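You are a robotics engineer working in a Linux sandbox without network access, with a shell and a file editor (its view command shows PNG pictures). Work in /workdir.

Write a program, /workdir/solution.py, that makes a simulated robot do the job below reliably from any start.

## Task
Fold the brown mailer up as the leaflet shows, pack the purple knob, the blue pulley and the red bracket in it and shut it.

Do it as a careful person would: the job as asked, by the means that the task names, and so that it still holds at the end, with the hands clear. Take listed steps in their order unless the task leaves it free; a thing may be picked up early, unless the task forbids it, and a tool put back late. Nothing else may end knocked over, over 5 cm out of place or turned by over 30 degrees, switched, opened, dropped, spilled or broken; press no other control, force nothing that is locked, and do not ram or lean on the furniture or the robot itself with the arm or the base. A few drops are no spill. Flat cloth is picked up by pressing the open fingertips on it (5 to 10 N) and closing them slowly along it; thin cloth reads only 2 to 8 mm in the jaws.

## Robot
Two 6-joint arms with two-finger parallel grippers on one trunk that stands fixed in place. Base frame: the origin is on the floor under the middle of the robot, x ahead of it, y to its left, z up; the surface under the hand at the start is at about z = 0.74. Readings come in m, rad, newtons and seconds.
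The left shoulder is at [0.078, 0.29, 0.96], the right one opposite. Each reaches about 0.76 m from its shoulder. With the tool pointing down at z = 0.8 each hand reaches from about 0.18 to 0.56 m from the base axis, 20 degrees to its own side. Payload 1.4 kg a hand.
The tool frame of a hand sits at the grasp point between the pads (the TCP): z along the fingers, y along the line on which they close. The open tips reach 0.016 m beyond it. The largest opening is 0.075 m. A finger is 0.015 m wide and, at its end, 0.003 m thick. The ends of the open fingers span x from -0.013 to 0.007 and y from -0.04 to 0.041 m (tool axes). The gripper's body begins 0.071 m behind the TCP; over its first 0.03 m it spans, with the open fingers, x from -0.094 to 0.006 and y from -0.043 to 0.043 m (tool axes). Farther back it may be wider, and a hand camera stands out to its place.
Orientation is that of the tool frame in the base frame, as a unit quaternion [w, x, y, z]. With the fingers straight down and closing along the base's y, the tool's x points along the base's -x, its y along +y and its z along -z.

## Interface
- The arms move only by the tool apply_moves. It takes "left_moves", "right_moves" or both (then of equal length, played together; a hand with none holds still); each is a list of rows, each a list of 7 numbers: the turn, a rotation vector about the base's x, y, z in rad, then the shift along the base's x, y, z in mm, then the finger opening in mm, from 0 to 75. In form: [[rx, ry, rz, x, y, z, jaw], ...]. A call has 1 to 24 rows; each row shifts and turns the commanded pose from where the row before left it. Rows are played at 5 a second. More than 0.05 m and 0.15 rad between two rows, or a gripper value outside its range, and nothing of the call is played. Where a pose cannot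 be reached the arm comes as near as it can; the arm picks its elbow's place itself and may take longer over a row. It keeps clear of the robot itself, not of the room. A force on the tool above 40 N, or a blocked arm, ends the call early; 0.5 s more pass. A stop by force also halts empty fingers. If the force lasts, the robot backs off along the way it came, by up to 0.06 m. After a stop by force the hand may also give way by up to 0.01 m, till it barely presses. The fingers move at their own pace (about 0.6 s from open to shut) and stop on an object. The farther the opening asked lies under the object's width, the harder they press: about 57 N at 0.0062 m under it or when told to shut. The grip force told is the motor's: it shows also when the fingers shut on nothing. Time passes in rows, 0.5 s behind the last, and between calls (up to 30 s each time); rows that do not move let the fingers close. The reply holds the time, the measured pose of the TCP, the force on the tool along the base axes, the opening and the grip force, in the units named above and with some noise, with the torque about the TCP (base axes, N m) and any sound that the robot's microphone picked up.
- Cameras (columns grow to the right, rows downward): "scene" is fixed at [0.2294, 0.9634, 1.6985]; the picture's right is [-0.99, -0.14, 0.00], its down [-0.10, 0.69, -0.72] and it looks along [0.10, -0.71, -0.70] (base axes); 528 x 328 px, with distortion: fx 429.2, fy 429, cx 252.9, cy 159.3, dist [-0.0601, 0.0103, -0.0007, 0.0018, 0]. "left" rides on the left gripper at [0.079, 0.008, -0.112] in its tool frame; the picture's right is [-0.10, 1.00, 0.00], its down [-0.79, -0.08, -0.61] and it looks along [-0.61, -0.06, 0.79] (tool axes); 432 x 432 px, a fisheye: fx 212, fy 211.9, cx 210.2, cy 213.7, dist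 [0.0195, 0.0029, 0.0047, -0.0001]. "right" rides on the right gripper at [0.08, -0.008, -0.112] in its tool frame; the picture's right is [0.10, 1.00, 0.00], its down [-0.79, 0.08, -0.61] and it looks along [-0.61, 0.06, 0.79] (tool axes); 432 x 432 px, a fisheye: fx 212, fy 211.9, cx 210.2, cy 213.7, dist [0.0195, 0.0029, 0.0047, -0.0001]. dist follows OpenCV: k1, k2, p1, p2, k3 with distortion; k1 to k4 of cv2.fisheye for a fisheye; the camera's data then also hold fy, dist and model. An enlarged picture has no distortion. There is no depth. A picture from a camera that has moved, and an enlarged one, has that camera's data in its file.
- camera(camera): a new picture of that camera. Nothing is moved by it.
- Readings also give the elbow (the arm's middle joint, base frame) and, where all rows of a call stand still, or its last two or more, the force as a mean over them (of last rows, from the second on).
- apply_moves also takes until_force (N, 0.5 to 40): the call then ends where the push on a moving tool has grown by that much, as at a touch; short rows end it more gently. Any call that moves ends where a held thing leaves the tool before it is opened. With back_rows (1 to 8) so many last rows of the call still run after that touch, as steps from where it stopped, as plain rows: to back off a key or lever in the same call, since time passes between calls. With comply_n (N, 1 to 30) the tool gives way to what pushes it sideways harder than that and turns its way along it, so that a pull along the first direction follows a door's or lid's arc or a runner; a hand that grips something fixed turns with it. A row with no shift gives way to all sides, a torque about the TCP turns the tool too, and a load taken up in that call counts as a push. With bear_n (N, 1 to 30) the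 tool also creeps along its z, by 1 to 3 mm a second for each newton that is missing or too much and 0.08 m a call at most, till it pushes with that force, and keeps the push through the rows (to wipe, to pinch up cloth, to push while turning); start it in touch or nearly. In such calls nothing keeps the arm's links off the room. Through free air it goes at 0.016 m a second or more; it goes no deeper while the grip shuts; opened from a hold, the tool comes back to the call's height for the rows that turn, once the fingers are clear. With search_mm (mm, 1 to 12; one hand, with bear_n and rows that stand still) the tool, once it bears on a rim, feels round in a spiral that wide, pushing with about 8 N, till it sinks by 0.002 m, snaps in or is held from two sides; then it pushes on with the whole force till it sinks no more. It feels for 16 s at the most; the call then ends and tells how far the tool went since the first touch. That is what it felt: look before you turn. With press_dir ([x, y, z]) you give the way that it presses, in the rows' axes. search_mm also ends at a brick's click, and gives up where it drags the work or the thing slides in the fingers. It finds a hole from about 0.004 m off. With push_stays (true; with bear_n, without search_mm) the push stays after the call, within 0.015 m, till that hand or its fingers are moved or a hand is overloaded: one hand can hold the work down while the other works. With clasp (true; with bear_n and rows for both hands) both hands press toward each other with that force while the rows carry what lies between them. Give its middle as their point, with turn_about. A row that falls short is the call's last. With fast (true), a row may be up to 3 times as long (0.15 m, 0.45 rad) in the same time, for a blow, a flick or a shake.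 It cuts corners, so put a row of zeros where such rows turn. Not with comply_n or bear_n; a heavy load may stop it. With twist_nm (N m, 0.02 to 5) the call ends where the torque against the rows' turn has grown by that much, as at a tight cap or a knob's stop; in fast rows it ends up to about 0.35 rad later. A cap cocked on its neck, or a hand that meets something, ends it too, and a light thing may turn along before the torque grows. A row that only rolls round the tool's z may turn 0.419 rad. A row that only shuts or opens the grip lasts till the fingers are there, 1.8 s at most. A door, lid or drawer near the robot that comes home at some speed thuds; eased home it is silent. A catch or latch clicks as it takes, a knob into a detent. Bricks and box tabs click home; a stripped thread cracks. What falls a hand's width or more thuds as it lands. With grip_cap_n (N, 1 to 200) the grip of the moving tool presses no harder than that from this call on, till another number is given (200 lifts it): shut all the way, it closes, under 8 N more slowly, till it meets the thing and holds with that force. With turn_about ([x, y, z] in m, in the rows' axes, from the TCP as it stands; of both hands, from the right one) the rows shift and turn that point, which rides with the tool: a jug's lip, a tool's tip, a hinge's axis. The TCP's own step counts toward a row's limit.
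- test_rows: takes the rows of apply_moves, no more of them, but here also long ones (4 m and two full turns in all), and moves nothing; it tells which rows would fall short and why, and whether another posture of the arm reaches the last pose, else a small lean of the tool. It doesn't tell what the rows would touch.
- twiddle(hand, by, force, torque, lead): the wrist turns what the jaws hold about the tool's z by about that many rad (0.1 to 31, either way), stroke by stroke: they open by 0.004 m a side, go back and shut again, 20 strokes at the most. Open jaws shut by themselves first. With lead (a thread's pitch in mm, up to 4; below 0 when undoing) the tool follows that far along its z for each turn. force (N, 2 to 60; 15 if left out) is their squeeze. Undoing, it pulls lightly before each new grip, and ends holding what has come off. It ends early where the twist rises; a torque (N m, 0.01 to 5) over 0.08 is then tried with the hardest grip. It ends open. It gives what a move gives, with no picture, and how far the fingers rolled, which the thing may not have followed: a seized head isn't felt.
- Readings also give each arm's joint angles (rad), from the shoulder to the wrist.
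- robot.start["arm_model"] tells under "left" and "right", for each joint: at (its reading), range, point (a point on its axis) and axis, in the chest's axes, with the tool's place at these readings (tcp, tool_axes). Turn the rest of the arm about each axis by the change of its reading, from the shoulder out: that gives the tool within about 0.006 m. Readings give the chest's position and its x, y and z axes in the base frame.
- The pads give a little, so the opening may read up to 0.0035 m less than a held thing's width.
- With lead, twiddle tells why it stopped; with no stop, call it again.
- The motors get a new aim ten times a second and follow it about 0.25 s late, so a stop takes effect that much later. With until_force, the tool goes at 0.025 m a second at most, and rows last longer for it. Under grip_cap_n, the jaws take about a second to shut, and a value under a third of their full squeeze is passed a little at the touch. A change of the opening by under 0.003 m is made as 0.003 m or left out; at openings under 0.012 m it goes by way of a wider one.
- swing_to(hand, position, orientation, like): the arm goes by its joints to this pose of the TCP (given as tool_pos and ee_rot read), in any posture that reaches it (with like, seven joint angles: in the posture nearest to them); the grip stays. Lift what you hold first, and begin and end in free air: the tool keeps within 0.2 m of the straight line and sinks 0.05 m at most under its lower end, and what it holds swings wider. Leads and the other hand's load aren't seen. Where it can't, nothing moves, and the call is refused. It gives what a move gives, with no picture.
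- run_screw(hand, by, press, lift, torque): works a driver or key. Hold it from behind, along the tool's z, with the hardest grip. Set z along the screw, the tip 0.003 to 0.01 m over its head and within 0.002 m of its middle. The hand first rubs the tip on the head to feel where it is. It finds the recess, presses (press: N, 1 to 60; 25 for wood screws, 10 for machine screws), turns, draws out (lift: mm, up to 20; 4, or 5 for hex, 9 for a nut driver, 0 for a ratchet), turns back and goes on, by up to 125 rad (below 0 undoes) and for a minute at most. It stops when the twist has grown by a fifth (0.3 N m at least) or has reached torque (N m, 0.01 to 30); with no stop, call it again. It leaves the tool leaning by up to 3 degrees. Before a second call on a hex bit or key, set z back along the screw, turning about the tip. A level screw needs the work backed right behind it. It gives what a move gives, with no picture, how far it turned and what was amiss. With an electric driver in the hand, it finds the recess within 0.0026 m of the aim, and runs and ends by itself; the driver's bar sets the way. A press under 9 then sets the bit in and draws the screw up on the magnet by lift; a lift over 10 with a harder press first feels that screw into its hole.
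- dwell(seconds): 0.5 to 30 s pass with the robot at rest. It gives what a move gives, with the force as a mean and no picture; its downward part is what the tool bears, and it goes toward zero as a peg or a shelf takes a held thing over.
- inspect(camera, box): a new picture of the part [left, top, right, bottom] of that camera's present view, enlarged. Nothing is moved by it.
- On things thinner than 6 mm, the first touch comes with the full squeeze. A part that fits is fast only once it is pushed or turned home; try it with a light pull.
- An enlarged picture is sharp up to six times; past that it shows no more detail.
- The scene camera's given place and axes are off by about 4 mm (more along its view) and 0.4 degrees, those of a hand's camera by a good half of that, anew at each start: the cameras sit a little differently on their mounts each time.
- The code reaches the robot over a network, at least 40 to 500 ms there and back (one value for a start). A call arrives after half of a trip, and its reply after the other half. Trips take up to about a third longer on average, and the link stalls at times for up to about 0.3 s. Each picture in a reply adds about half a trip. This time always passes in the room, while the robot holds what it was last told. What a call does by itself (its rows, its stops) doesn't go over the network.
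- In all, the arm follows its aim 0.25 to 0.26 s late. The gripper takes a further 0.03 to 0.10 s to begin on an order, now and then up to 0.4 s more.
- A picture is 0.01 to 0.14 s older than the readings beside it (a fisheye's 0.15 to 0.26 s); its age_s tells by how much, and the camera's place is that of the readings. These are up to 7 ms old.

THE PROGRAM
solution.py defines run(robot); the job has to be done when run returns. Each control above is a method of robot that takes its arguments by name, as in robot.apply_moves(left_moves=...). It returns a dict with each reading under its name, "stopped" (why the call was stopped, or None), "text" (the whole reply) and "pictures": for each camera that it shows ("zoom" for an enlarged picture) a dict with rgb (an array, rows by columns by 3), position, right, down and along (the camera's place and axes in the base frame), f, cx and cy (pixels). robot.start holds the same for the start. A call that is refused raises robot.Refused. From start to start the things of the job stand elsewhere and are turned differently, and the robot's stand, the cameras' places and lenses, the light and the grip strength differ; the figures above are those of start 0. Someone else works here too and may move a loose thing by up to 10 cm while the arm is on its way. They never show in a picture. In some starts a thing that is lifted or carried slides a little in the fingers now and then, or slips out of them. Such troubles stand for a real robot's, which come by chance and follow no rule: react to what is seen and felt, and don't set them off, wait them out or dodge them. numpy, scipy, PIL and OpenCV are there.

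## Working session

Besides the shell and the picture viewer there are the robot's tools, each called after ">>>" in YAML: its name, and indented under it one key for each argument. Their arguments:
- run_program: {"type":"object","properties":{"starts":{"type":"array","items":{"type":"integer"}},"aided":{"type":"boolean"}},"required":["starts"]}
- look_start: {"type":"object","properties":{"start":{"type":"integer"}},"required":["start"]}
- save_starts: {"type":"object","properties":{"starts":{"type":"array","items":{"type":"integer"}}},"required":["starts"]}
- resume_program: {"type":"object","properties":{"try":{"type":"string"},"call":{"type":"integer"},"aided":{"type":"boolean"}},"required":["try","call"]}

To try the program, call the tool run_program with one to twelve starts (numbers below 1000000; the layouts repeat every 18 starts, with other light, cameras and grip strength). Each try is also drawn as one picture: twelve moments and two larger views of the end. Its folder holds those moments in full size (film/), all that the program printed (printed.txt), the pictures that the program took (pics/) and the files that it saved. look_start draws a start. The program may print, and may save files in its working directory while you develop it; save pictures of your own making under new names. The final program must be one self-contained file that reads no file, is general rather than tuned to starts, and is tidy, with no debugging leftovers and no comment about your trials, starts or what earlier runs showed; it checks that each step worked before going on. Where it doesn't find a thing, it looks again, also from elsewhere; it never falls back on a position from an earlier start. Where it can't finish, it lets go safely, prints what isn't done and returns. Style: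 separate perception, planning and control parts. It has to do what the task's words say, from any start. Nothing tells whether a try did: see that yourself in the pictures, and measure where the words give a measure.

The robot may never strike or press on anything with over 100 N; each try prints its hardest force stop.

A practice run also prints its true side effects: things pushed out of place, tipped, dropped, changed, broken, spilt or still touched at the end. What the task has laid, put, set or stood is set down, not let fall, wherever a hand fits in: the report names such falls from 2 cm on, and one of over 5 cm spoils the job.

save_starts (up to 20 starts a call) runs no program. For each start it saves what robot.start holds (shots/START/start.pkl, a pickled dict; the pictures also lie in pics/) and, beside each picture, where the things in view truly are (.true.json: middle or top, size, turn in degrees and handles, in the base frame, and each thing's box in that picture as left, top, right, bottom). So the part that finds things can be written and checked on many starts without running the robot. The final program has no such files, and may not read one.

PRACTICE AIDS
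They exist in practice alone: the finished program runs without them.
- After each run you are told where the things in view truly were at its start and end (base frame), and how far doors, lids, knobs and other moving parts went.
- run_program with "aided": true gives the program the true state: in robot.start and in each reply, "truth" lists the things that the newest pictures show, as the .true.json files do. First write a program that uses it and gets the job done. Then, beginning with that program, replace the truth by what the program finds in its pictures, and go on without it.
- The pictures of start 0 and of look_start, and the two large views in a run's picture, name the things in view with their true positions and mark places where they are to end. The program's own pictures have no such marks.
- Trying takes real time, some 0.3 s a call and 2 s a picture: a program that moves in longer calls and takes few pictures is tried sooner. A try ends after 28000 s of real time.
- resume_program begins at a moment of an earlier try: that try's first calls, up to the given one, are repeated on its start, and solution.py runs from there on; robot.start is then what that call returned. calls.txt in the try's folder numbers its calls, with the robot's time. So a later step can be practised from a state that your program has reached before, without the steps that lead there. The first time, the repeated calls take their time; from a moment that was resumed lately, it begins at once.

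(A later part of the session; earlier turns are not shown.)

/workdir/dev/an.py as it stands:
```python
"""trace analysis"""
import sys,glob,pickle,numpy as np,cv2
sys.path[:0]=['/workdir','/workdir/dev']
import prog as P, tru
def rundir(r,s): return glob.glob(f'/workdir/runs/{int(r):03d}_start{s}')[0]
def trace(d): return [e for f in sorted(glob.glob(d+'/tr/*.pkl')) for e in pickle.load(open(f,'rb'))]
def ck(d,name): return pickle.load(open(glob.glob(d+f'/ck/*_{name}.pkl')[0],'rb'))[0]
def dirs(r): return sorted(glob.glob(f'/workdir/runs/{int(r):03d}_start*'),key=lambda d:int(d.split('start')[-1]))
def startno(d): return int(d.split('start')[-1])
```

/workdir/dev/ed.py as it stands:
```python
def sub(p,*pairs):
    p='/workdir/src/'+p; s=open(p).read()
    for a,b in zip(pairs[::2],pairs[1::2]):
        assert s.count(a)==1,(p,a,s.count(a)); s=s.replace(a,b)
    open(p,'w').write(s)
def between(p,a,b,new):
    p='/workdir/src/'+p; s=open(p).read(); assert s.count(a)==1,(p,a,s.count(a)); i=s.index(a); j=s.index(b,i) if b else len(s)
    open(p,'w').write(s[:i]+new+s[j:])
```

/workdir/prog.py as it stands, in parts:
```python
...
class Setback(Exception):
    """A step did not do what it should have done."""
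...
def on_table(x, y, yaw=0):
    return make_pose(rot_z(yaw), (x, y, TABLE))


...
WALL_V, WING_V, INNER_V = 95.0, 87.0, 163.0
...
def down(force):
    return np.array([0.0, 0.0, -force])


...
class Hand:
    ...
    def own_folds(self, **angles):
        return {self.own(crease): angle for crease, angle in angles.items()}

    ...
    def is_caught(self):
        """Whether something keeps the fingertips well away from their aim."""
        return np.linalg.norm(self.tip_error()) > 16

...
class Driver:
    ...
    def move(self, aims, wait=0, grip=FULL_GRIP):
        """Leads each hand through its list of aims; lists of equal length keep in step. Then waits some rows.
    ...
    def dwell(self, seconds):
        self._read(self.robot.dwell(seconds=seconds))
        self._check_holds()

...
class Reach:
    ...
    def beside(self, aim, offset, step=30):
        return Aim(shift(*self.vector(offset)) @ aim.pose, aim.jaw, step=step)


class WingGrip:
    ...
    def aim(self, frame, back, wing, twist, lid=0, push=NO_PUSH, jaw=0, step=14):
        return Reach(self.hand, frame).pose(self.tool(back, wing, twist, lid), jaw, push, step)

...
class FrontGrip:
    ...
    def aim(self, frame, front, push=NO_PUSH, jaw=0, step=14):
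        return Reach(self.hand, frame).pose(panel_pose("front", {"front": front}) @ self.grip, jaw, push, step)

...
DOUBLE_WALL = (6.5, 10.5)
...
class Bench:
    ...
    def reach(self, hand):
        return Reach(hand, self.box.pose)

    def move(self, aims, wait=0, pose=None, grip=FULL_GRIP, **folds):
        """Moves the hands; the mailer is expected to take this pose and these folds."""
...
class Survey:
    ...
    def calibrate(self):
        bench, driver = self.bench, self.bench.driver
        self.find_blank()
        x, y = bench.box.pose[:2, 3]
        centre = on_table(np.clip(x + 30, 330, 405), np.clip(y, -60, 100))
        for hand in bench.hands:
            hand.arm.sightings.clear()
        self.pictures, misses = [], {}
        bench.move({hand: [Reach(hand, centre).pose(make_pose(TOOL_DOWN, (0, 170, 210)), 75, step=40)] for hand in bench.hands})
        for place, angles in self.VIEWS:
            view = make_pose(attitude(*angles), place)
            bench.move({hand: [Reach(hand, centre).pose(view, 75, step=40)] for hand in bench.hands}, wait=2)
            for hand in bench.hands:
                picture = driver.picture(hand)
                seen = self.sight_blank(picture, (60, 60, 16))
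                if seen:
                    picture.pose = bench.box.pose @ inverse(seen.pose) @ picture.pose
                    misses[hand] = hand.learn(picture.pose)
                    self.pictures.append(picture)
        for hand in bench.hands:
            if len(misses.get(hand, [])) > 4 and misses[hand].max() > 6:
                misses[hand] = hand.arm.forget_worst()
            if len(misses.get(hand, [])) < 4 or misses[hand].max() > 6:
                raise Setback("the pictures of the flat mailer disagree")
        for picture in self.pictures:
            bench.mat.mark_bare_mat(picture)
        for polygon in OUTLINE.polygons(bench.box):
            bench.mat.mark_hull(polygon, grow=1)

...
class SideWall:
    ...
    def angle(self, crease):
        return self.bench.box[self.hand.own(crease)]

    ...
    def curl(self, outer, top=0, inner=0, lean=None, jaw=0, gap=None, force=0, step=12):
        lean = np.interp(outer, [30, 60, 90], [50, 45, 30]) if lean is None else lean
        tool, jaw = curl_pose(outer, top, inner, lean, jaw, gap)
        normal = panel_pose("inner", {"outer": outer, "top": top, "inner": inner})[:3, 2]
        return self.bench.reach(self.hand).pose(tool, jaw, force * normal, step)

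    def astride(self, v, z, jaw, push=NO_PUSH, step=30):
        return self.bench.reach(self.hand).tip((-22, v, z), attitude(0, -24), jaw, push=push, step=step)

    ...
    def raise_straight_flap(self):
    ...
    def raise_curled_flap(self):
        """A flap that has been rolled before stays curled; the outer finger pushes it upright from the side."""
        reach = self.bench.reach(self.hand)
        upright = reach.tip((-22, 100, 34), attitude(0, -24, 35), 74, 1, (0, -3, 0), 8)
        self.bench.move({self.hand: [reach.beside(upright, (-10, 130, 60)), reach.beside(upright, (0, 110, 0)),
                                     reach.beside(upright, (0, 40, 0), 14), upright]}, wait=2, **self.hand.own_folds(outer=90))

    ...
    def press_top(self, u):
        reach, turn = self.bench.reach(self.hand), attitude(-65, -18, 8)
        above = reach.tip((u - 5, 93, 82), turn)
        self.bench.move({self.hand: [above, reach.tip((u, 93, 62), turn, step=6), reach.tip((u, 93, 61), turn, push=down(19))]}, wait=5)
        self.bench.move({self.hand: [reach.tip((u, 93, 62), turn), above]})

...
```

View /workdir/view/a.png

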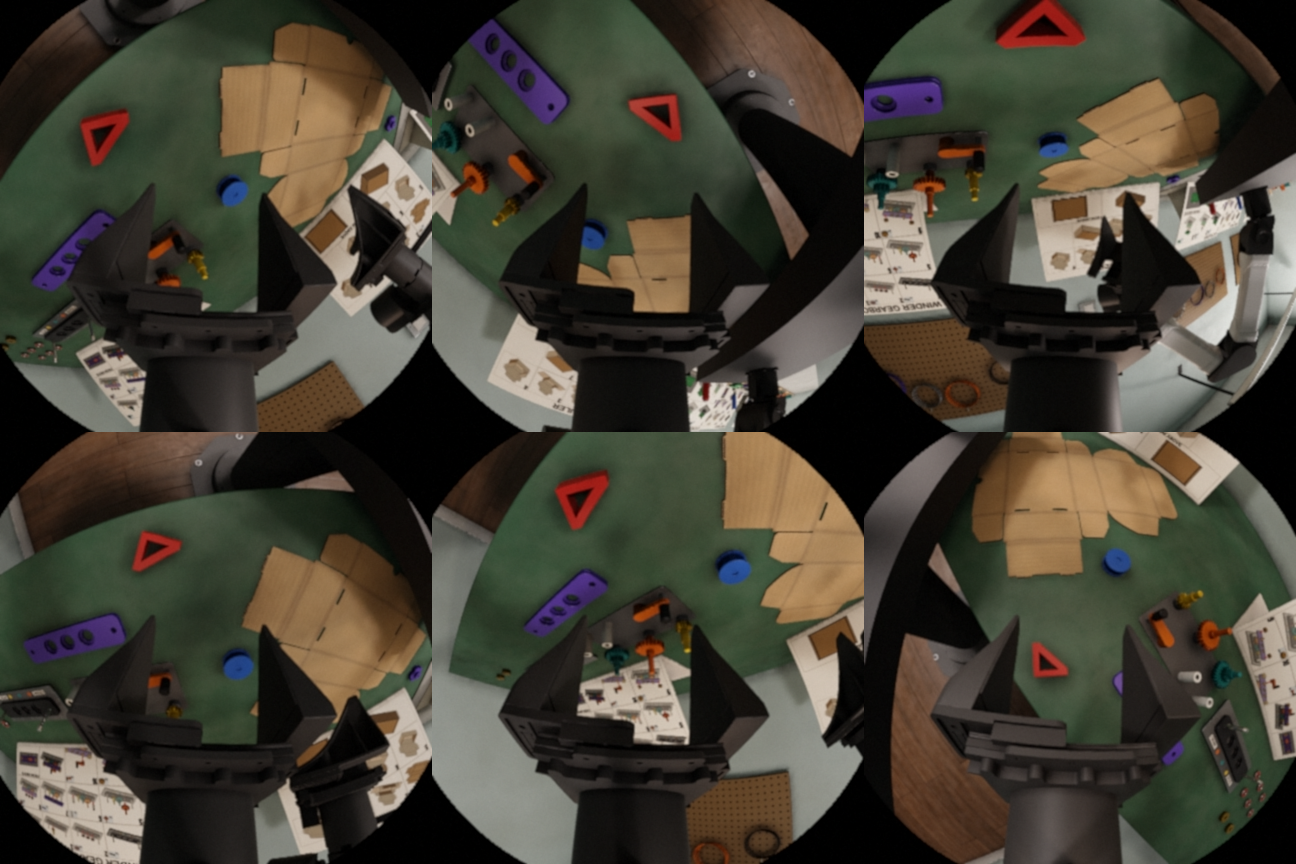

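```bash
cd /workdir && sed -n '173,408p' src/7_steps.py
```

```text
class SideWall:
    """One hand folds in the ears of its side, rolls the side flap over them and locks its tabs in the floor.

    A subclass says how the other hand holds the mailer meanwhile.
    """

    # An ear's angle, and the tool's attitude at that angle.
    EAR_ATTITUDES = {"front_ear": ((-15, 0, -2, 16), (55, 0, -17, 18), (152, 0, -22, 21)),
                     "back_ear": ((-65, 10, 6, 44), (-15, 10, -4, 44), (30, 25, -12, 44), (90, 68, -22, 41), (152, 68, -33, 41))}

    def __init__(self, bench, hand, place):
        self.bench, self.hand, self.helper, self.place = bench, hand, bench.other(hand), place
        self.clicks_before_rolling = None

    def fold(self):
        """Goes on from the state that the pictures show."""
        self.hold_mailer()
        if self.clicks_before_rolling is None:
            self.fold_ears()
            self.lift_flap()
            self.fold_ears()
        if self.angle("outer") < 80:
            self.square_walls()
            self.roll()
        else:
            self.bench.move({self.hand: [self.astride(100, 130, 44), self.astride(88, 72, 44)]})
        self.lock()

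    def angle(self, crease):
        return self.bench.box[self.hand.own(crease)]

    def walls(self):
        return {crease: self.bench.box[crease] for crease in ("front", "back", "lid")}

    def fold_ear(self, ear, approach, retreat, farthest, seconds):
        """Folds an ear far over and holds it there, so that it springs back to a right angle."""
        bench, hand, reach = self.bench, self.hand, self.bench.reach(self.hand)
        keys = np.array(self.EAR_ATTITUDES[ear], float)
        spot = (np.sign(PANELS[ear].outline[0, 0]) * (BACK_U + 30), WALL_V + 42)

        def push(angle, force=1.5):
            folds = {**self.walls(), ear: angle}
            tool = behind(ear, folds, spot, attitude(*(np.interp(angle, keys[:, 0], keys[:, k]) for k in (1, 2, 3))))
            return reach.pose(tool, push=force * panel_pose(ear, folds)[:3, 2])

        start = min(self.angle(ear), 0)
        first, last = push(start - 20, 0), push(100, 0)
        bench.move({hand: [reach.beside(first, offset) for offset in approach] + [first]})
        angles = np.linspace(start, farthest, 10)
        bench.move({hand: [push(angle) for angle in angles]})
        if hand.is_caught():
            way_back = [push(angle, 0) for angle in angles[::-1]] + [first] + [reach.beside(first, offset) for offset in approach[::-1]]
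            bench.move({hand: way_back}, **hand.own_folds(**{ear: start}))
            return
        bench.expect(**hand.own_folds(**{ear: farthest}))
        bench.driver.dwell(seconds)
        bench.move({hand: [push(125, 0), last, reach.beside(last, retreat)]}, **hand.own_folds(**{ear: 90}))

    def ears_are_in(self):
        return min(self.angle("front_ear"), self.angle("back_ear")) >= 70

    def fold_ears(self):
        bench = self.bench
        for _ in range(3):
            if self.ears_are_in():
                return
            if self.angle("front_ear") < 70:
                self.fold_ear("front_ear", [(0, 30, 90), (0, 10, 55)], (0, 20, 45), 152, 2)
            if self.angle("back_ear") < 70:
                self.fold_ear("back_ear", [(-70, 70, 55), (0, 70, 55)], (-5, 50, 25), 160, 7)
                if "back" not in bench.settled:
                    bench.expect(back=bench.box["back"] - 12)
            bench.look_out([self.hand])
        if not self.ears_are_in():
            raise Setback(f"the {self.hand.name} ears do not stay in")

    def low(self, v, z, step=30):
        return self.bench.reach(self.hand).tip((-32, v, z), attitude(0, -10, np.interp(v, [205, 240], [46, 34])), step=step)

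    def curl(self, outer, top=0, inner=0, lean=None, jaw=0, gap=None, force=0, step=12):
        lean = np.interp(outer, [30, 60, 90], [50, 45, 30]) if lean is None else lean
        tool, jaw = curl_pose(outer, top, inner, lean, jaw, gap)
        normal = panel_pose("inner", {"outer": outer, "top": top, "inner": inner})[:3, 2]
        return self.bench.reach(self.hand).pose(tool, jaw, force * normal, step)

    def astride(self, v, z, jaw, push=NO_PUSH, step=30):
        return self.bench.reach(self.hand).tip((-22, v, z), attitude(0, -24), jaw, push=push, step=step)

    def lift_flap(self):
        """The helper lifts the flap's edge off the table and lowers it onto a finger, which bends it up for good."""
        bench, hand, helper = self.bench, self.hand, self.helper
        if self.angle("outer") > 10:
            return
        before, (lifting, lifted, resting) = bench.box, self.lifting()
        under, curls = self.low(205, 5, 10), [self.curl(outer) for outer in (16, 21, 26, 30)]
        bench.move({hand: [self.low(215, 100), self.low(245, 45), self.low(238, 5)], helper: lifting}, pose=lifted.pose, **lifted.folds)
        bench.move({hand: [under]})
        bench.move({hand: curls, helper: lifting[-2::-1] + [resting]}, pose=before.pose, **{**before.folds, hand.own("outer"): 28})
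        bench.move({hand: [self.curl(36, force=1), self.curl(46, force=1)]}, wait=3, **hand.own_folds(outer=46))
        bench.move({hand: [self.curl(30), self.curl(12), self.low(245, 10), self.low(250, 70)]}, **hand.own_folds(outer=18))
        bench.look_out([hand])
        if self.angle("outer") < 8:
            raise Setback(f"the {hand.name} flap stays flat")

    def raise_straight_flap(self):
        bench, hand = self.bench, self.hand
        bench.move({hand: [self.low(230, 130), self.low(245, 30), self.low(235, 5), self.low(205, 5, 10), self.curl(25)]})
        bench.move({hand: [self.curl(outer, force=1) for outer in (40, 52, 64, 77, 90)]}, **hand.own_folds(outer=90))
        self.clicks_before_rolling = bench.driver.clicks
        bench.move({hand: [self.curl(90, 20, lean=28, force=2.5), self.curl(90, 45, lean=25, jaw=25, force=3),
                           self.curl(90, 68, lean=23, jaw=50, gap=20, force=3), self.curl(90, 90, lean=20, jaw=60, gap=10, force=3)]},
                   **hand.own_folds(top=90))

    def raise_curled_flap(self):
        """A flap that has been rolled before stays curled; the outer finger pushes it upright from the side."""
        reach = self.bench.reach(self.hand)
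        upright = reach.tip((-22, 100, 34), attitude(0, -24, 35), 74, 1, (0, -3, 0), 8)
        self.bench.move({self.hand: [reach.beside(upright, (-10, 130, 60)), reach.beside(upright, (0, 110, 0)),
                                     reach.beside(upright, (0, 40, 0), 14), upright]}, wait=2, **self.hand.own_folds(outer=90))

    def roll(self):
        """Turns the inner wall down, and waits for the crease of the wall's top to lose some of its spring."""
        bench, hand, curled = self.bench, self.hand, self.clicks_before_rolling is not None
        if curled:
            self.raise_curled_flap()
        else:
            self.raise_straight_flap()
        inward = bench.reach(hand).vector((0, -3 if curled else 0, 0))
        aims = [self.curl(90, 90, inner, lean, jaw, gap, force, 5) for inner, lean, jaw, gap, force
                in ((15, 15, 60, 3, 3), (32, 9, 50, 0, 3), (47, 3, 40, 0, 2), (62, 0, 30, 0, 1))]
        bench.move({hand: [aim.but(push=aim.push + inward) for aim in aims]}, **hand.own_folds(top=90, inner=60))
        if hand.is_caught():
            raise Setback(f"the {hand.name} inner wall does not turn down")
        bench.driver.dwell(9)

    def seat_tabs(self):
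        """A hard pinch brings the tabs over their slots; as it eases they slide down into them."""
        bench, hand = self.bench, self.hand
        bench.move({hand: [self.astride(82.7, 22, 34), self.astride(82.7, 3, 34, step=6), self.astride(82.7, 3, 34, down(6))]}, wait=1)
        bench.move({hand: [self.astride(82.7, 5, 34), self.astride(87.7, 6, 20), self.astride(WALL_V, 7, 0)]}, wait=3,
                   **hand.own_folds(top=75, inner=105, front_ear=90, back_ear=90))
        pinched = hand.width
        for grip in (3.5, 2):
            bench.move({hand: [self.astride(WALL_V, 3, 0, down(6))]}, wait=4, grip=grip)
        bench.move({hand: [self.astride(WALL_V, 5, 30)]}, wait=1, grip=bench.driver.grip)
        bench.move({hand: [self.astride(WALL_V, 73, 30)]})
        if not DOUBLE_WALL[0] < pinched < DOUBLE_WALL[1]:
            raise Setback(f"the {hand.name} inner wall did not go down: the jaws closed to {pinched:.1f} mm")

    def press_top(self, u):
        reach, turn = self.bench.reach(self.hand), attitude(-65, -18, 8)
        above = reach.tip((u - 5, 93, 82), turn)
        self.bench.move({self.hand: [above, reach.tip((u, 93, 62), turn, step=6), reach.tip((u, 93, 61), turn, push=down(19))]}, wait=5)
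        self.bench.move({self.hand: [reach.tip((u, 93, 62), turn), above]})

    def lock(self):
        """Seats the tabs and presses on the wall's top, till both have clicked into their slots."""
        bench, hand = self.bench, self.hand
        for u in (-5, -5, -30, 12, -5):
            self.seat_tabs()
            self.press_top(u)
            if bench.driver.clicks >= self.clicks_before_rolling + 2:
                bench.settle(**hand.own_folds(outer=90, top=81, inner=98, front_ear=90, back_ear=90))
                return
            bench.move({hand: [self.astride(88, 72, 44)]})
        raise Setback(f"the tabs of the {hand.name} wall did not click")


class FirstSideWall(SideWall):
    """The helper holds the front wall upright; the back wall has to stand by itself."""

    def __init__(self, bench, hand, place):
        super().__init__(bench, hand, place)
        self.grip = FrontGrip(self.helper)

    def hold_mailer(self):
        bench, helper = self.bench, self.helper
        bench.settle(lid=0)
        bench.look_out([self.hand])
        if not helper.hold:
            take_front_wall(bench, helper, FrontGrip.SPOT)
        bench.expect(front=self.grip.refit(bench.box.pose))
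        front = 88 if self.angle("outer") < 10 else 90
        if not near(bench.box.pose, self.place, 12, 5):
            way = [shift(z=2) @ bench.box.pose, shift(z=2) @ self.place, self.place]
            bench.move({helper: [self.grip.aim(pose, front) for pose in way]}, pose=self.place, front=front)
            bench.look_out([self.hand])
            self.grip.refit(bench.box.pose)
        bench.move({helper: [self.grip.aim(bench.box.pose, front), self.grip.aim(bench.box.pose, front, down(12))]}, front=front)

    def lifting(self):
        """The helper's aims that lift the flap's edge, the mailer at their end and the aim that holds it down again."""
        pose = self.bench.box.pose
        self.grip.refit(pose)
        return ([self.grip.aim(shift(z=z) @ pose, 88, step=20) for z in (0, 18, 35, 50)], Box(pose @ tilt(24), {"front": 64}),
                self.grip.aim(pose, 90, down(12)))

    def nudge_back(self, angle):
        bench, hand, reach = self.bench, self.hand, self.bench.reach(self.hand)

        def push(back, lid=0, force=0):
            return reach.pose(behind("lid", {"back": back, "lid": lid}, (195, 76), attitude(0, 0, 50)), push=(-force, 0, 0))

        first, last = push(bench.box["back"] - 9), push(77)
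        bench.move({hand: [reach.tip((10, 210, 120), attitude(0, 0, 50)), reach.beside(first, (0, 90, 0)), first]})
        bench.move({hand: [push(angle - 6, 0, 1), push(angle, 3, 1.5)]}, wait=4, back=angle)
        bench.move({hand: [push(angle - 3), last, reach.beside(last, (0, 95, 0))]})

    def square_walls(self):
        """The flap clears the wing only while the back wall leans back a little, and the ear only while it leans no more."""
        angle = 85
        for _ in range(4):
            self.nudge_back(angle)
            self.bench.look_out([self.hand])
            if self.bench.box["back"] > 84.5:
                return
            angle += min(86.5 - self.bench.box["back"], 4)
        raise Setback("the back wall does not stay up")


class SecondSideWall(SideWall):
    """The helper holds the finished wall of the other side."""

    def hold_mailer(self):
        slide_by_wall(self.bench, self.helper, self.place)

    def lifting(self):
        pose, holding = self.bench.box.pose, self.helper.aim
        hinge = transform(pose, (0, 98.3 * self.helper.side, CARD / 2))
        rolls = [turn_about(hinge, self.hand.side * pose[:3, 0], angle) for angle in (0, 3, 6, 9)]
        return [holding.eased().but(pose=roll @ holding.pose) for roll in rolls], Box(rolls[-1] @ pose), holding

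    def square_walls(self):
        """The finished side holds them square."""
```

```bash
cd /workdir && python3 dev/pt.py 83 206 | awk '/roll|curl/{f=1} f' | cut -c1-210 | head -48; echo; python3 dev/pt.py 83 207 | awk '/SETBACK/{f=1} f' | cut -c1-210 | head -36
```

```text
191 263s roll:1918 T(397,19,-1) d[0,12,0,0,0,1] tR98/90 iR51/60 feR90 |L e1,-1,0 r1 w2.3 |R e0,0,1 r0 w31.3
   # 191 SETBACK Setback('the right inner wall does not turn down')
193 265s withdraw:1489 T(397,19,-1) d[0,12,0,0,0,1] oR51/90 tR54/90 iR25/60 |R e1,0,0 r0 w43.7
195 268s withdraw:1489 T(413,16,-4) d[16,10,0,0,0,-2] F51/88 B86/89 |L e1,1,1 r0 w29.8
197 271s take_stock:1506 T(413,16,-4) d[16,10,0,0,0,-2] |L e-1,0,-1 r1 w29.8 |R e1,1,1 r0 w43.6
199 271s LOOK take_stock:1506 T(413,16,-4) d[-4,11,0,0,0,1] fit 240 0.94
201 279s hold_mailer:1966 T(413,16,-4) d[-4,11,0,0,0,1] |R e1,0,-2 r0 w43.6
202 279s LOOK hold_mailer:1966 T(413,16,-4) d[-3,14,0,0,0,1] fit 131 0.97
204 283s take_front_wall:2028 T(413,16,-4) d[-3,14,0,0,0,1] |L e2,-4,0 r0 w39.7
206 286s take_front_wall:2029 T(412,17,-4) d[-3,15,0,0,0,0] |L e-4,-5,-4 r2 w2.3
208 288s hold_mailer:1973 T(393,20,0) d[-2,15,0,0,0,0] F88 |L e5,0,-1 r2 w2.4
210 289s hold_mailer:1974 T(393,20,0) d[-2,15,0,0,0,0] |L e5,0,0 r2 w2.3 |R e0,-1,0 r0 w43.6
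211 289s LOOK hold_mailer:1974 T(393,20,0) d[0,13,0,0,0,1] fit 136 0.88
213 291s hold_mailer:1976 T(393,19,0) d[0,12,0,0,0,1] |L e-1,3,-2 r1 w2.4
215 296s nudge_back:1992 T(393,19,0) d[-1,12,0,0,0,0] |L e-1,3,-2 r1 w2.4 |R e1,1,2 r0 w0.0
217 298s nudge_back:1993 T(393,19,-0) d[-1,12,0,0,0,0] B90/85 oR48 |L e-1,3,-2 r1 w2.4 |R e-7,0,-5 r2 w0.0
219 300s nudge_back:1994 T(393,19,0) d[-1,12,0,0,0,0] |L e-1,3,-2 r1 w2.4 |R e2,-2,-1 r0 w0.0
221 304s square_walls:2001 T(393,19,0) d[-1,12,0,0,0,0] |L e-1,3,-2 r1 w2.3 |R e1,1,0 r0 w0.0
222 304s LOOK square_walls:2001 T(393,19,0) d[1,10,0,0,0,0] fit 134 0.88
226 311s raise_curled_flap:1905 T(393,21,0) d[1,12,0,0,0,1] oR79/90 tR49 iR28 |L e-1,4,-2 r1 w2.4 |R e6,-5,0 r1 w74.9
228 314s roll:1918 T(393,24,1) d[0,14,0,0,0,1] tR5/90 iR114/60 beR104/90 |L e-2,5,-2 r1 w2.4 |R e5,6,13 r1 w55.9
231 325s seat_tabs:1926 T(393,24,1) d[1,15,0,0,0,1] oR84/90 tR-2/90 iR124/60 |L e-2,5,-2 r1 w2.4 |R e5,6,23 r2 w52.1
233 327s seat_tabs:1927 T(393,24,1) d[1,15,0,0,0,1] tR-5/75 iR129/105 |L e-2,5,-2 r1 w2.4 |R e7,17,18 r4 w49.8
235 329s seat_tabs:1931 T(393,24,1) d[1,15,0,0,0,1] tR19/75 iR108/105 beR98/90 |L e-2,5,-2 r1 w2.4 |R e6,18,2 r4 w50.5
237 330s seat_tabs:1931 T(393,24,1) d[1,15,0,0,0,1] beR95/90 |L e-2,5,-2 r1 w2.4 |R e6,18,2 r4 w50.5
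239 332s seat_tabs:1932 T(393,24,1) d[0,14,0,0,0,1] tR22/75 |L e-2,5,-2 r1 w2.4 |R e7,18,1 r4 w50.8
241 333s seat_tabs:1933 T(384,-14,-2) d[-9,-23,22,-9,-1,-1] F92 t4/0 tR-5/75 iR132/105 beR89 |L e-7,-22,9 r6 w2.4 |R e-8,-14,-29 r5 w47.0
   # 241 SETBACK Setback('the right inner wall did not go down: the jaws closed to 49.8 mm')
243 335s withdraw:1489 T(387,11,-1) d[-6,2,3,-2,0,-1] oR49/90 t1 tR17/75 iR76/105 |R e2,0,2 r0 w59.5
245 338s withdraw:1489 T(411,20,0) d[18,11,0,0,0,1] F52/90 B85/89 |L e0,-2,0 r0 w29.9
247 341s take_stock:1506 T(411,20,0) d[18,11,0,0,0,1] |L e0,1,0 r1 w29.9 |R e3,1,2 r1 w59.5
249 341s LOOK take_stock:1506 T(411,20,0) d[-2,12,0,0,0,1] tR17/43 iR76/53 fit 262 0.95
251 348s hold_mailer:1966 T(411,20,0) d[-2,12,0,0,0,1] |R e2,-1,0 r0 w59.5
252 348s LOOK hold_mailer:1966 T(411,20,0) d[-1,12,0,0,0,1] tR17/42 iR76/53 fit 145 0.97
254 353s take_front_wall:2028 T(411,20,0) d[-1,12,0,0,0,1] |L e2,-1,1 r0 w38.9
256 355s take_front_wall:2029 T(411,21,0) d[-2,13,0,0,0,0] |L e-4,-3,-4 r2 w2.3
258 358s hold_mailer:1973 T(398,17,1) d[3,12,0,0,0,1] F88 |L e7,-1,0 r2 w2.4
260 359s hold_mailer:1974 T(397,17,1) d[2,12,0,0,0,1] |L e7,-1,0 r2 w2.4 |R e1,-1,-1 r0 w59.5
261 359s LOOK hold_mailer:1974 T(397,17,1) d[3,11,0,0,0,0] tR17/41 iR76/52 fit 137 0.90
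263 360s hold_mailer:1976 T(399,14,0) d[5,8,0,0,0,0] |L e1,0,-2 r1 w2.4
265 366s nudge_back:1992 T(399,14,0) d[5,8,0,0,0,0] |L e1,0,-2 r1 w2.4 |R e3,-1,1 r1 w0.0
267 368s nudge_back:1993 T(399,14,0) d[5,8,0,0,0,0] B92/85 |L e1,0,-2 r1 w2.4 |R e-7,-1,-4 r2 w0.0
269 370s nudge_back:1994 T(399,14,0) d[5,8,0,0,0,0] B89/85 |L e1,0,-2 r1 w2.4 |R e3,0,0 r0 w0.0
271 373s square_walls:2001 T(399,14,0) d[5,8,0,0,0,0] |L e1,0,-2 r1 w2.4 |R e-1,-1,1 r0 w0.0
272 373s LOOK square_walls:2001 T(399,14,0) d[1,10,0,0,0,0] tR17/40 iR76/51 fit 138 0.92
276 380s raise_curled_flap:1905 T(399,15,0) d[1,11,0,0,0,0] oR90 tR25/40 |L e1,1,-2 r1 w2.4 |R e3,0,2 r1 w73.9
278 383s roll:1918 T(399,16,0) d[1,12,0,0,0,1] tR46/90 iR106/60 |L e1,2,-2 r1 w2.4 |R e0,1,3 r0 w28.4
281 394s seat_tabs:1926 T(399,16,0) d[1,12,0,0,0,1] |L e1,2,-2 r1 w2.4 |R e-2,-2,-2 r0 w34.6

   # 258 SETBACK Setback('the right inner wall does not turn down')
260 412s withdraw:1489 T(406,83,-5) d[11,1,0,0,0,-1] oR51/90 tR55/90 iR24/60 |R e3,-1,0 r0 w42.3
262 414s withdraw:1489 T(406,83,-5) d[11,1,0,0,0,-1] beR89 |L e-1,1,-3 r0 w29.5
264 418s take_stock:1506 T(406,83,-5) d[11,1,0,0,0,-1] |L e2,1,-2 r0 w29.5 |R e3,-2,1 r1 w42.3
266 418s LOOK take_stock:1506 T(406,83,-5) d[7,-2,0,0,0,-1] iR24/33 fit 354 0.85
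268 425s slide_by_wall:2045 T(406,83,-5) d[7,-2,0,0,0,-1] |L e2,1,-2 r0 w29.5
269 425s LOOK slide_by_wall:2045 T(406,83,-5) d[7,-3,0,0,0,0] iR24/32 fit 191 0.89
271 431s take_side_wall:2036 T(407,84,-5) d[8,-2,0,0,0,-1] |L e1,0,0 r0 w8.5
273 432s slide_by_wall:2051 T(407,84,-5) d[8,-2,1,0,0,-1] |L e1,0,0 r0 w8.5 |R e4,0,-1 r0 w42.3
275 434s slide_by_wall:2053 T(404,85,-5) d[9,1,0,0,0,0] |L e-1,1,-2 r1 w8.5 |R e3,1,0 r0 w42.3
276 434s LOOK slide_by_wall:2055 T(404,85,-5) d[12,0,0,0,0,-1] iR24/32 fit 174 0.95
280 442s raise_curled_flap:1905 T(404,87,-5) d[11,2,0,0,0,0] oR80/90 tR52 |L e-1,2,-2 r1 w8.5 |R e2,-2,4 r0 w74.5
282 445s roll:1918 T(404,89,-5) d[12,5,0,0,0,0] B91 oR86/90 tR-4/90 iR121/60 beR116/90 |L e-1,4,-2 r1 w8.5 |R e-1,16,16 r5 w54.6
   # 282 SETBACK Setback('the right inner wall does not turn down')
284 447s withdraw:1489 T(404,89,-5) d[12,5,0,0,0,0] oR50/90 tR17/90 iR67/60 |R e0,-1,3 r1 w66.5
286 450s withdraw:1489 T(404,89,-5) d[12,5,0,0,0,0] |L e-2,-2,-1 r0 w30.2
288 453s take_stock:1506 T(404,89,-5) d[12,5,0,0,0,0] |L e3,2,-2 r0 w30.2 |R e2,-2,1 r0 w66.5
290 453s LOOK take_stock:1506 T(404,89,-5) d[8,-2,0,0,0,-1] tR17/53 iR67/35 beR116/90 fit 381 0.89
292 461s slide_by_wall:2045 T(404,89,-5) d[8,-2,0,0,0,-1] |L e2,0,-2 r0 w30.2
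293 461s LOOK slide_by_wall:2045 T(404,89,-5) d[7,-3,0,0,0,0] tR17/53 iR67/35 beR116/90 fit 199 0.89
295 467s take_side_wall:2036 T(405,90,-5) d[8,-2,0,0,0,-1] |L e2,0,0 r0 w8.5
297 468s slide_by_wall:2051 T(405,90,-5) d[8,-2,0,0,0,-1] |L e2,0,0 r0 w8.5 |R e2,-2,-1 r0 w66.5
299 470s slide_by_wall:2053 T(401,85,-5) d[6,1,0,0,0,0] |L e-2,2,-3 r1 w8.5 |R e1,-3,-1 r0 w66.5
300 470s LOOK slide_by_wall:2055 T(401,85,-5) d[11,0,0,0,0,-1] tR17/53 iR67/34 beR116/90 fit 157 0.94
304 477s raise_curled_flap:1905 T(401,86,-5) d[11,1,0,0,0,-1] oR90 tR25/53 beR99/90 |L e-2,2,-3 r1 w8.5 |R e2,2,4 r1 w72.7
306 480s roll:1918 T(401,87,-5) d[11,2,0,0,0,-1] tR52/90 iR99/60 |L e-3,3,-3 r1 w8.5 |R e2,4,5 r1 w29.0
309 492s seat_tabs:1926 T(401,87,-5) d[11,2,0,0,0,-1] iR102/60 beR92 |L e-3,3,-3 r1 w8.5 |R e3,1,1 r1 w34.2
311 495s seat_tabs:1927 T(401,88,-5) d[10,3,0,0,0,-1] tR60/75 iR120/105 |L e-3,4,-3 r1 w8.5 |R e4,3,-3 r1 w8.4
313 497s seat_tabs:1931 T(401,88,-5) d[10,3,0,0,0,-1] |L e-3,4,-3 r1 w8.5 |R e4,3,1 r1 w9.1
315 499s seat_tabs:1931 T(401,88,-5) d[10,3,0,0,0,-1] |L e-3,4,-3 r1 w8.5 |R e4,3,1 r1 w9.2
317 500s seat_tabs:1932 T(401,88,-5) d[10,3,0,0,0,-1] iR115/105 |L e-3,4,-3 r1 w8.5 |R e3,-2,0 r0 w30.4
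319 502s seat_tabs:1933 T(401,88,-5) d[10,3,0,0,0,-1] oR61/90 t83 tR30/75 iR75/105 |L e-3,4,-3 r1 w8.5 |R e2,0,1 r0 w30.2
321 507s press_top:1940 T(401,88,-5) d[10,3,0,0,0,-1] oR46/90 tR38/75 iR85/105 |L e-3,4,-3 r1 w8.5 |R e-2,-4,-3 r1 w0.0
323 509s press_top:1941 T(401,88,-5) d[11,3,0,0,0,-1] tR27/75 iR71/105 feR87/90 |L e-3,4,-3 r1 w8.5 |R e2,0,1 r0 w0.0
325 512s lock:1952 T(401,88,-5) d[10,3,0,0,0,-1] oR52/90 |L e-3,4,-3 r1 w8.5 |R e1,-3,-1 r0 w44.0
327 515s seat_tabs:1926 T(401,88,-5) d[10,3,0,0,0,-1] oR46/90 tR61/75 iR60/105 beR89 |L e-3,4,-3 r1 w8.5 |R e-1,-8,49 r3 w34.4
```

```bash
cd /workdir && sed -n '/^def curl_pose/,/^def /p' src/5_planning.py; grep -n "is_caught" src/*.py; cat dev/ed.py; cat dev/dryall.py; python3 dev/pt.py 83 986244 | awk '/raise_straight|roll:|seat_tabs/' | cut -c1-200 | head -12; sed -n '/^PANELS/,/^}/p' src/2_models.py | head -40
```

```text
def curl_pose(outer, top, inner, lean_v, jaw=0, gap=None):
    """The tool whose inner finger leads the inner wall round, and its opening.

    With a gap, the jaws open until the other finger stands that far off the outer wall.
    """
    folds = {"outer": outer, "top": top, "inner": inner}
    turn = attitude(0, np.interp(outer + top, [60, 135], [-12, -24]), lean_v)
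    for _ in range(1 if gap is None else 4):
        tool = behind("inner", folds, (-22, INNER_V + 42), turn, jaw, -1)
        if gap is not None:
            points = transform(tool, finger_points(jaw, 1))
            low = points[points[:, 2] < max(60, points[:, 2].min() + 1)]
            jaw = float(np.clip(jaw + (99.7 + gap - low[:, 1].min()) / cosd(lean_v), 0, 74))
    return tool, jaw


def cage_pose(back, lid, tuck, lean_u, depth, jaw=None):
src/4_control.py:94:    def is_caught(self):
src/7_steps.py:223:        if hand.is_caught():
src/7_steps.py:304:        if hand.is_caught():
def sub(p,*pairs):
    p='/workdir/src/'+p; s=open(p).read()
    for a,b in zip(pairs[::2],pairs[1::2]):
        assert s.count(a)==1,(p,a,s.count(a)); s=s.replace(a,b)
    open(p,'w').write(s)
def between(p,a,b,new):
    p='/workdir/src/'+p; s=open(p).read(); assert s.count(a)==1,(p,a,s.count(a)); i=s.index(a); j=s.index(b,i) if b else len(s)
    open(p,'w').write(s[:i]+new+s[j:])
import sys; sys.path.insert(0,'/workdir/dev')
from dry2 import *
import dry2
from multiprocessing import Pool
def one(s):
    j=dryjob(s); b=j.bench; err=''
    for name,step in j.steps()[1:int(os.environ.get('N',99))]:
        try: step()
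        except P.Setback as e: err=f'{name}: {e}'; break
    return s,err,{(tag,k):v for (tag,g),(v,k) in b.worst.items()},b.driver.rows/5
if __name__=='__main__':
    S=list(map(int,sys.argv[1:])) or list(range(18)); W={}
    for s,err,w,t in Pool(2).map(one,S):
        if err: print(s,err)
        for (tag,k),v in w.items():
            if v<float(os.environ.get('T',0)): W.setdefault((tag,k[2:] if k[1]=='.' else k),[]).append(f'{s}{k[0] if k[1]=="." else ""}:{v:.0f}')
    for (tag,k),v in sorted(W.items(),key=lambda t:int(t[0][0].split(':')[1])): print(tag,k,*v[:6],len(v) if len(v)>6 else '')
    print('t',t)
200 276s raise_straight_flap:1894 T(407,76,-1) d[-2,-5,0,0,0,0] oR22/17 |L e5,0,0 r0 w2.7 |R e-6,-2,-3 r2 w0.0
202 280s raise_straight_flap:1895 T(408,76,-1) d[-2,-5,0,0,0,0] oR85/90 tR6/0 iR6/0 |L e5,0,0 r1 w2.7 |R e-1,2,0 r1 w0.0
204 282s raise_straight_flap:1897 T(408,76,-1) d[-2,-5,0,0,0,0] oR90 tR81/90 iR12/0 |L e5,0,0 r1 w2.7 |R e-3,1,-3 r2 w64.6
206 285s roll:1918 T(408,76,-1) d[-2,-5,0,0,0,0] tR98/90 iR54/60 feR90 |L e5,0,0 r1 w2.7 |R e-1,-1,4 r0 w27.9
209 296s seat_tabs:1926 T(408,76,-1) d[-2,-5,0,0,0,0] iR58 |L e5,0,0 r1 w2.7 |R e-1,0,-2 r1 w33.7
211 298s seat_tabs:1927 T(408,77,-1) d[-2,-4,0,0,0,0] tR68/75 iR112/105 |L e5,1,0 r0 w2.7 |R e1,2,-3 r1 w8.5
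213 300s seat_tabs:1931 T(408,77,-1) d[-2,-4,0,0,0,0] tR72/75 iR108/105 |L e5,1,0 r0 w2.7 |R e-1,2,-2 r1 w9.2
215 302s seat_tabs:1931 T(408,77,-1) d[-2,-4,0,0,0,0] |L e6,1,0 r0 w2.7 |R e-1,2,-2 r1 w9.2
217 303s seat_tabs:1932 T(408,77,-1) d[-2,-4,0,0,0,0] tR77 iR102 |L e5,1,0 r0 w2.7 |R e-1,-5,-1 r1 w30.3
219 305s seat_tabs:1933 T(408,77,-1) d[-2,-4,0,0,0,0] |L e5,1,0 r0 w2.7 |R e1,0,0 r0 w30.3
267 387s raise_straight_flap:1894 T(392,-3,0) d[-1,-4,0,0,0,1] o22/14 |L e-1,2,-1 r1 w0.0 |R e-5,3,-4 r1 w8.5
269 391s raise_straight_flap:1895 T(392,-3,0) d[-1,-4,1,1,0,1] o84/90 t7/0 i6/0 |L e0,0,0 r0 w0.0 |R e-5,3,-4 r1 w8.5
PANELS = make_panels()


def panel_pose(name, folds):
    """Where a panel's flat coordinates lie in the box frame when the creases have these angles."""
    panel = PANELS[name]
    if panel.parent is None:
        return np.eye(4)
    return panel_pose(panel.parent, folds) @ turn_about(panel.hinge, panel.axis, folds.get(name, 0))


def lineage(name):
    """The creases that move a panel."""
    return [] if PANELS[name].parent is None else [name] + lineage(PANELS[name].parent)


@dataclass
class Box:
    """The mailer's pose in the base frame and the angles of its creases."""
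    pose: np.ndarray
    folds: dict = field(default_factory=dict)

    def __getitem__(self, crease):
        return self.folds.get(crease, 0.0)

    def panel(self, name):
        return self.pose @ panel_pose(name, self.folds)

    def folded(self, **angles):
        return Box(self.pose, {**self.folds, **angles})

    def placed(self, pose):
        return Box(pose, self.folds)


def prism(outline, low, high):
    return np.array([(x, y, z) for x, y in outline for z in (low, high)], float)


def disc(radius, low, high):
```

```bash
cd /workdir && cp prog.py dev/prog_083.py && cat dev/dry2.py && python3 - <<'EOF'
import sys; sys.path.insert(0,'/workdir/dev')
from ed import *
sub('6_bench.py','''        centre = on_table(np.clip(x + 30, 330, 405), np.clip(y, -60, 100))
''','''        centre = on_table(np.clip(x + 30, 330, 405), np.clip(np.clip(y, -60, 100), y - 70, y + 70))
''')
sub('4_control.py','''    def is_caught(self):
        """Whether something keeps the fingertips well away from their aim."""''','''    def is_off_aim(self):
        """Whether the fingertips are caught, or have missed what they were to push on."""''')
sub('7_steps.py','''        if hand.is_caught():
            way_back''','''        if hand.is_off_aim():
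            way_back''')
between('7_steps.py','    def raise_curled_flap(self):','    def press_top(self, u):','''    def raise_curled_flap(self):
        """A flap that has been rolled before stays curled; pushed on its end, all three creases give way together."""
        start, end = np.array([self.angle(crease) for crease in ("outer", "top", "inner")]), np.array([90, 88, 30])
        first = self.curl(*start - (15, 0, 0), lean=30)
        self.bench.move({self.hand: [self.bench.reach(self.hand).beside(first, (-10, 40, 60)), first]})
        self.bench.move({self.hand: [self.curl(*start + share * (end - start), lean, jaw, gap, force) for share, lean, jaw, gap, force
                                     in ((0, 30, 0, None, 0), (0.35, 27, 10, None, 2), (0.7, 20, 50, 12, 3), (1, 12, 60, 3, 3))]},
                        **self.hand.own_folds(outer=90, top=88))

    def roll(self):
        """Turns the inner wall down, and waits for the crease of the wall's top to lose some of its spring."""
        bench, hand = self.bench, self.hand
        turning = [self.curl(90, 90, inner, lean, jaw, gap, force, 5) for inner, lean, jaw, gap, force
                   in ((15, 15, 60, 3, 3), (32, 9, 50, 0, 3), (47, 3, 40, 0, 2), (62, 0, 30, 0, 1))]
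        if self.clicks_before_rolling is None:
            self.raise_straight_flap()
        else:
            self.raise_curled_flap()
            del turning[0]
        bench.move({hand: turning}, **hand.own_folds(top=90, inner=60))
        if hand.is_off_aim():
            raise Setback(f"the {hand.name} inner wall does not turn down")
        bench.driver.dwell(9)

    def seat_tabs(self):
        """A hard pinch brings the tabs over their slots; as it eases they slide down into them."""
        bench, hand = self.bench, self.hand
        bench.move({hand: [self.astride(82.7, 22, 34), self.astride(82.7, 3, 34, step=6), self.astride(82.7, 3, 34, down(6))]}, wait=1)
        if hand.is_off_aim():
            raise Setback(f"the {hand.name} hand does not get astride of its wall")
        bench.move({hand: [self.astride(82.7, 5, 34), self.astride(87.7, 6, 20), self.astride(WALL_V, 7, 0)]}, wait=3,
                   **hand.own_folds(top=75, inner=105, front_ear=90, back_ear=90))
        if not DOUBLE_WALL[0] < hand.width < DOUBLE_WALL[1]:
            raise Setback(f"the {hand.name} inner wall did not go down: the jaws closed to {hand.width:.1f} mm")
        for grip in (3.5, 2):
            bench.move({hand: [self.astride(WALL_V, 3, 0, down(6))]}, wait=4, grip=grip)
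        bench.move({hand: [self.astride(WALL_V, 5, 30)]}, wait=1, grip=bench.driver.grip)
        bench.move({hand: [self.astride(WALL_V, 73, 30)]})

''')
EOF
K=x python3 dev/tags.py seat_tabs 76 81 83 2>/dev/null | head -5; sed -n 1,40p dev/tags.py
```

```text
"""kinematic dry run of prog.py's steps with clearances"""
import sys,os,pickle,importlib,numpy as np,cv2
sys.path[:0]=['/workdir','/workdir/dev']
import prog as P, fast, tru
from geo import app,inv
ROOM={0:(0,0),1:(0,-100),2:(50,-150),3:(100,-50),4:(0,-50),5:(50,-150),6:(50,0),7:(0,-100),8:(0,-50),9:(50,0),10:(0,50),11:(0,-100),12:(0,-50),13:(100,-50),14:(50,0),16:(0,0),17:(50,-100)}
def room(s): return P.shift(*ROOM[s]) if s in ROOM else P.make_pose(P.rot_z(45),(0,0,0))@P.shift(50,-50)
SAMP={k:fast._samples(v.outline) for k,v in P.PANELS.items()}
LAB=np.concatenate([[k]*len(v) for k,v in SAMP.items()])
def cloud(box): return np.concatenate([app(box.panel(k),v) for k,v in SAMP.items()])
def allowed(tag,h):
    f=tag.split(':')[0]; a=['floor']; own=lambda *k:[h.own(x) for x in k]
    if h.hold: a+={'wing':own('wing'),'front wall':['front'],'side wall':own('inner','outer','top'),'lid':['lid']+own('wing')}.get(h.hold.thing,[])
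    if f in('pry_wing','pinch_raised_wing'): a+=own('wing')+['lid']
    if f in('fork_front','fold_front','take_front_wall'): a+=['front']+own('wing')
    if f in('lift_flap','seat_tabs','roll','lock','take_side_wall','fold_first','slide_by_wall'): a+=own('inner','outer','top')
    if f in('hold_lid','bend_wing','nudge_back','bend_flaps'): a+=own('wing')+['lid']
    if f in('bend_tuck','shut'): a+=['lid','tuck']
    return a
class Robot:
    def __init__(s,start): s.start=pickle.load(open(f'/workdir/shots/{start}/start.pkl','rb'))
class DryDriver(P.Driver):
    def move(s,aims,wait=0,grip=200):
        s.paths=paths=s._paths(aims,wait); s.orders={}
        for h,path in paths.items():
            s.orders[h]=o=h.orders(path); h.aim,h.order=path[-1],o[-1]; h.joints=h.order.joints; h.width=max(h.aim.jaw,40 if grip==10 or (h.hold and h.hold.thing in s.partnames) else 8.4)
        s.rows+=len(path)+5; s.clicks+=1
    rows=0; partnames=[p.name for p in P.PARTS]
    def dwell(s,t): s.rows+=5*t
    def restate(s,h): pass
    def is_clear(s,h,aims):
        try: o=h.orders(s._paths({h:aims},0)[h])
        except P.Setback: return False
        for x in o:
            pts=fast.Hand(h.name,h.arm.tool(x.joints),x.jaw).points()
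            if np.hypot(np.maximum(pts[:,0]-160,0),np.maximum(pts[:,2]-850,0)).min()<12: return False
        return True
class DryBench(P.Bench):
    def __init__(s,start,quiet=False,stride=2):
        super().__init__(Robot(start)); s.driver=DryDriver(s.driver.robot); s.hands=s.driver.hands; s.start=start; s.quiet=quiet; s.stride=stride
        t=tru.start_truth(start); s.box=P.Box(tru.flat_box(P,t['brown mailer'])); s.pics=0; s.low=[]; s.worst={}; s.tag=''; s.frames=[]; s.lines=[]
        for p in P.PARTS: q=t[p.name]; s.parts[p.name]=P.on_table(1000*q['centre'][0],1000*q['centre'][1],q['yaw'])
    def look(s,hands,spread=P.ON_TABLE,others=()): s.pics+=len(hands); return []
    def confirm_hold(s,hand,thing,widths): hand.hold=P.Hold(thing,0,None); hand.width=40 if thing in s.parts else hand.width
    def move(s,aims,wait=0,pose=None,grip=200,**folds):
        f=sys._getframe(1)
        while f.f_code.co_name in('move','bend','release','look_out'): f=f.f_back
        tag=f'{f.f_code.co_name}:{f.f_lineno}'; before=s.box; super().move(aims,wait,pose,grip,**folds); after=s.box
        if s.stride is None: return
        paths,orders=s.driver.paths,s.driver.orders; n=len(next(iter(paths.values()))); m={}; R=inv(room(s.start))
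        for i in sorted(set(range(0,n-wait,s.stride))|{n-1}):
            w=min(1,(i+1)/(n-wait)); box=P.Box(P.blend(before.pose,after.pose,w),{k:before[k]+w*(after[k]-before[k]) for k in after.folds})
            Q=cloud(box); HS=[]; rep={}
            for h in s.hands:
                q,jaw=(orders[h][i].joints,paths[h][i].jaw) if h in paths else (h.order.joints,h.aim.jaw); T=h.arm.tool(q); jaw=max(jaw,40) if h.hold and h.hold.thing in s.parts else jaw; H=fast.Hand(h.name,T,jaw); H.pts=pts=H.points(); HS.append(H); c=h.name[0]
                if h not in paths and pose is None and not folds: continue
                rep[c+'.joint']=H.margin()
                if h in paths: rep[c+'.lean']=6-np.degrees(np.linalg.norm(P.turn_between(T,paths[h][i].pose)))-(0 if rep[c+'.joint']<4 else -9)
                for k,d in H.parts(Q).items():
                    if k in('f+','f-'): d=np.where(np.isin(LAB,allowed(tag,h)),99,d)
                    j=d.argmin(); rep[f'{c}.{k}/{LAB[j]}']=d[j]-1.4+(10 if k in('f+','f-') else 0)
                Z=app(inv(T),pts)[:,2]; rep[c+'.tbl']=pts[Z<-25,2].min()-740
                rep[c+'.plat']=np.hypot(np.maximum(pts[:,0]-160,0),np.maximum(pts[:,2]-850,0)).min()-25
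                r=app(R,pts); rep[c+'.driver']=fast.sd_cyl(r,(490,440,740),(490,440,875),18).min(); rep[c+'.gear']=fast.sd_box(r,(335,450),(-480,-278),(740,823)).min()
                for nm,M in s.parts.items():
                    if not(h.hold and h.hold.thing==nm) and tag.split(':')[0] not in('grip','set_down','put_aside'): rep[c+'.'+nm[0]+'part']=np.maximum(np.linalg.norm(pts[:,:2]-M[:2,3],axis=1)-26,pts[:,2]-760).min()
                s.low.append((tag,h.name,box.pose,pts[pts[:,2]<740+140]))
            for k,d in HS[0].parts(HS[1].pts).items(): rep['hh.'+k]=d.min()-4
            s.low.append((tag,'card',box.pose,Q[Q[:,2]<740+30]))
            r=app(R,Q); rep['card.gear']=fast.sd_box(r,(335,450),(-480,-278),(740,823)).min(); rep['card.plat']=np.hypot(np.maximum(Q[:,0]-160,0),np.maximum(787-Q[:,2],0)).min()
            for k,v in rep.items():
                if v<m.get(k,(1e9,))[0]: m[k]=(v,i)
            if tag in os.environ.get('V','').split(',') and i==n-1: s.render(tag,box,HS)
        best={}
        for k,(v,i) in sorted(m.items(),key=lambda t:t[1][0]):
            g=k[:2]+k.split('/')[-1] if '/' in k else k[:2] if k[:2]=='hh' else k
            if v<(12 if k[:2]=='hh' else 3.5 if 'joint' in k else 3 if 'lean' in k else 7) and g not in best:
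                best[g]=f'{k}:{v:.0f}@{i}'; kk=(tag,g)
                if v<s.worst.get(kk,(1e9,))[0]: s.worst[kk]=(v,k)
        if best:
            s.lines.append(f'{tag} n{n} '+' '.join(best.values()))
            if not s.quiet: print(s.lines[-1])
    def render(s,tag,box,HS,views=((180,5),(270,5),(180,89)),size=400):
        ims=[]; I=inv(P.laid_flat(box.pose))
        for az,el in views:
            V=np.array([[0,1,0],[0,0,-1],[-1,0,0]])@P.rot_y(el)@P.rot_z(-az); im=np.full((size,size,3),255,np.uint8); sc=size/640
            pr=lambda X:(app(I,X)-[0,0,130 if el<45 else 0])@V.T*sc+[size/2,size/2,0]
            Qs=[pr(L) for L in P.OUTLINE.polygons(box)]
            for Q in Qs: cv2.fillPoly(im,[np.int32(Q[:,:2])],(170,205,230))
            for Q in Qs: cv2.polylines(im,[np.int32(Q[:,:2])],True,(30,60,110),1)
            for H in HS:
                for p in pr(H.pts): cv2.circle(im,(int(p[0]),int(p[1])),0,(0,0,200) if H.h=='left' else (200,0,0),1)
            cv2.putText(im,tag,(4,16),0,0.5,(0,0,0),1); ims.append(im)
        s.frames.append(np.hstack(ims)); cv2.imwrite('/workdir/view/a.png',np.vstack(s.frames))
def ready(b):
    x,y=b.box.pose[:2,3]; c=P.on_table(max(330,x+30),np.clip(y,-60,100)); st=b.stride; b.stride=None
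    b.move({h:[P.Reach(h,c).pose(P.make_pose(P.TOOL_DOWN,(0,170,210)),75,step=40)] for h in b.hands}); b.stride=st

def dryjob(s,quiet=True,stride=3):
    """the job on a surveyed bench"""
    real=pickle.load(open('/workdir/dev/benches.pkl','rb'))[s]; b=DryBench(s,quiet,stride); b.mat=real.mat; ready(b)
    j=P.Job.__new__(P.Job); j.bench=b; j.done=1; j.porter=None
    P.Porter.sight=lambda self,part,hand,within:self.bench.parts[part.name]
    grip0=P.Porter.grip
    return j
076:237782(L2) 209 336s seat_tabs:1905 T(425,-30,-4) d[22,-27,0,0,0,-3] iR57 |L e4,1,0 r0 w2.3 |R e1,-1,0 r1 w34.0
076:237782(L2) 211 338s seat_tabs:1906 T(425,-30,-4) d[22,-26,0,0,0,-3] tR74 iR107 |L e4,2,0 r1 w2.3 |R e2,-1,-3 r1 w8.3
076:237782(L2) 213 340s seat_tabs:1910 T(425,-30,-4) d[22,-26,0,0,0,-3] tR77 iR104 |L e4,2,0 r1 w2.3 |R e1,-1,0 r0 w9.2
076:237782(L2) 215 342s seat_tabs:1910 T(425,-29,-4) d[22,-26,0,0,0,-3] |L e4,2,0 r1 w2.3 |R e1,-1,0 r0 w9.2
076:237782(L2) 217 344s seat_tabs:1911 T(425,-30,-4) d[22,-26,0,0,0,-3] tR80/75 iR100/105 |L e4,2,0 r1 w2.3 |R e1,-5,-1 r1 w30.4
"""lines of the trace that match a pattern, for all starts of runs: tags.py PATTERN RUN... (env K=creases, N=max lines per start)"""
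import sys,glob,io,re,os,contextlib; sys.path.insert(0,'/workdir/dev')
import pt
from multiprocessing import Pool
def one(d):
    f=io.StringIO()
    with contextlib.redirect_stdout(f): pt.show(d,only=os.environ.get('K','').split(','))
    s=int(d.split('start')[1]); L=[l for l in f.getvalue().splitlines() if re.search(sys.argv[1],l)][:int(os.environ.get('N',99))]
    return '\n'.join(f"{d.split('/')[-1][:3]}:{s}(L{s%18}) {l[:int(os.environ.get('W',170))]}" for l in L)
for o in Pool(2).map(one,[d for r in sys.argv[2:] for d in sorted(glob.glob(f'/workdir/runs/{int(r):03d}_*'))]):
    if o: print(o)
```

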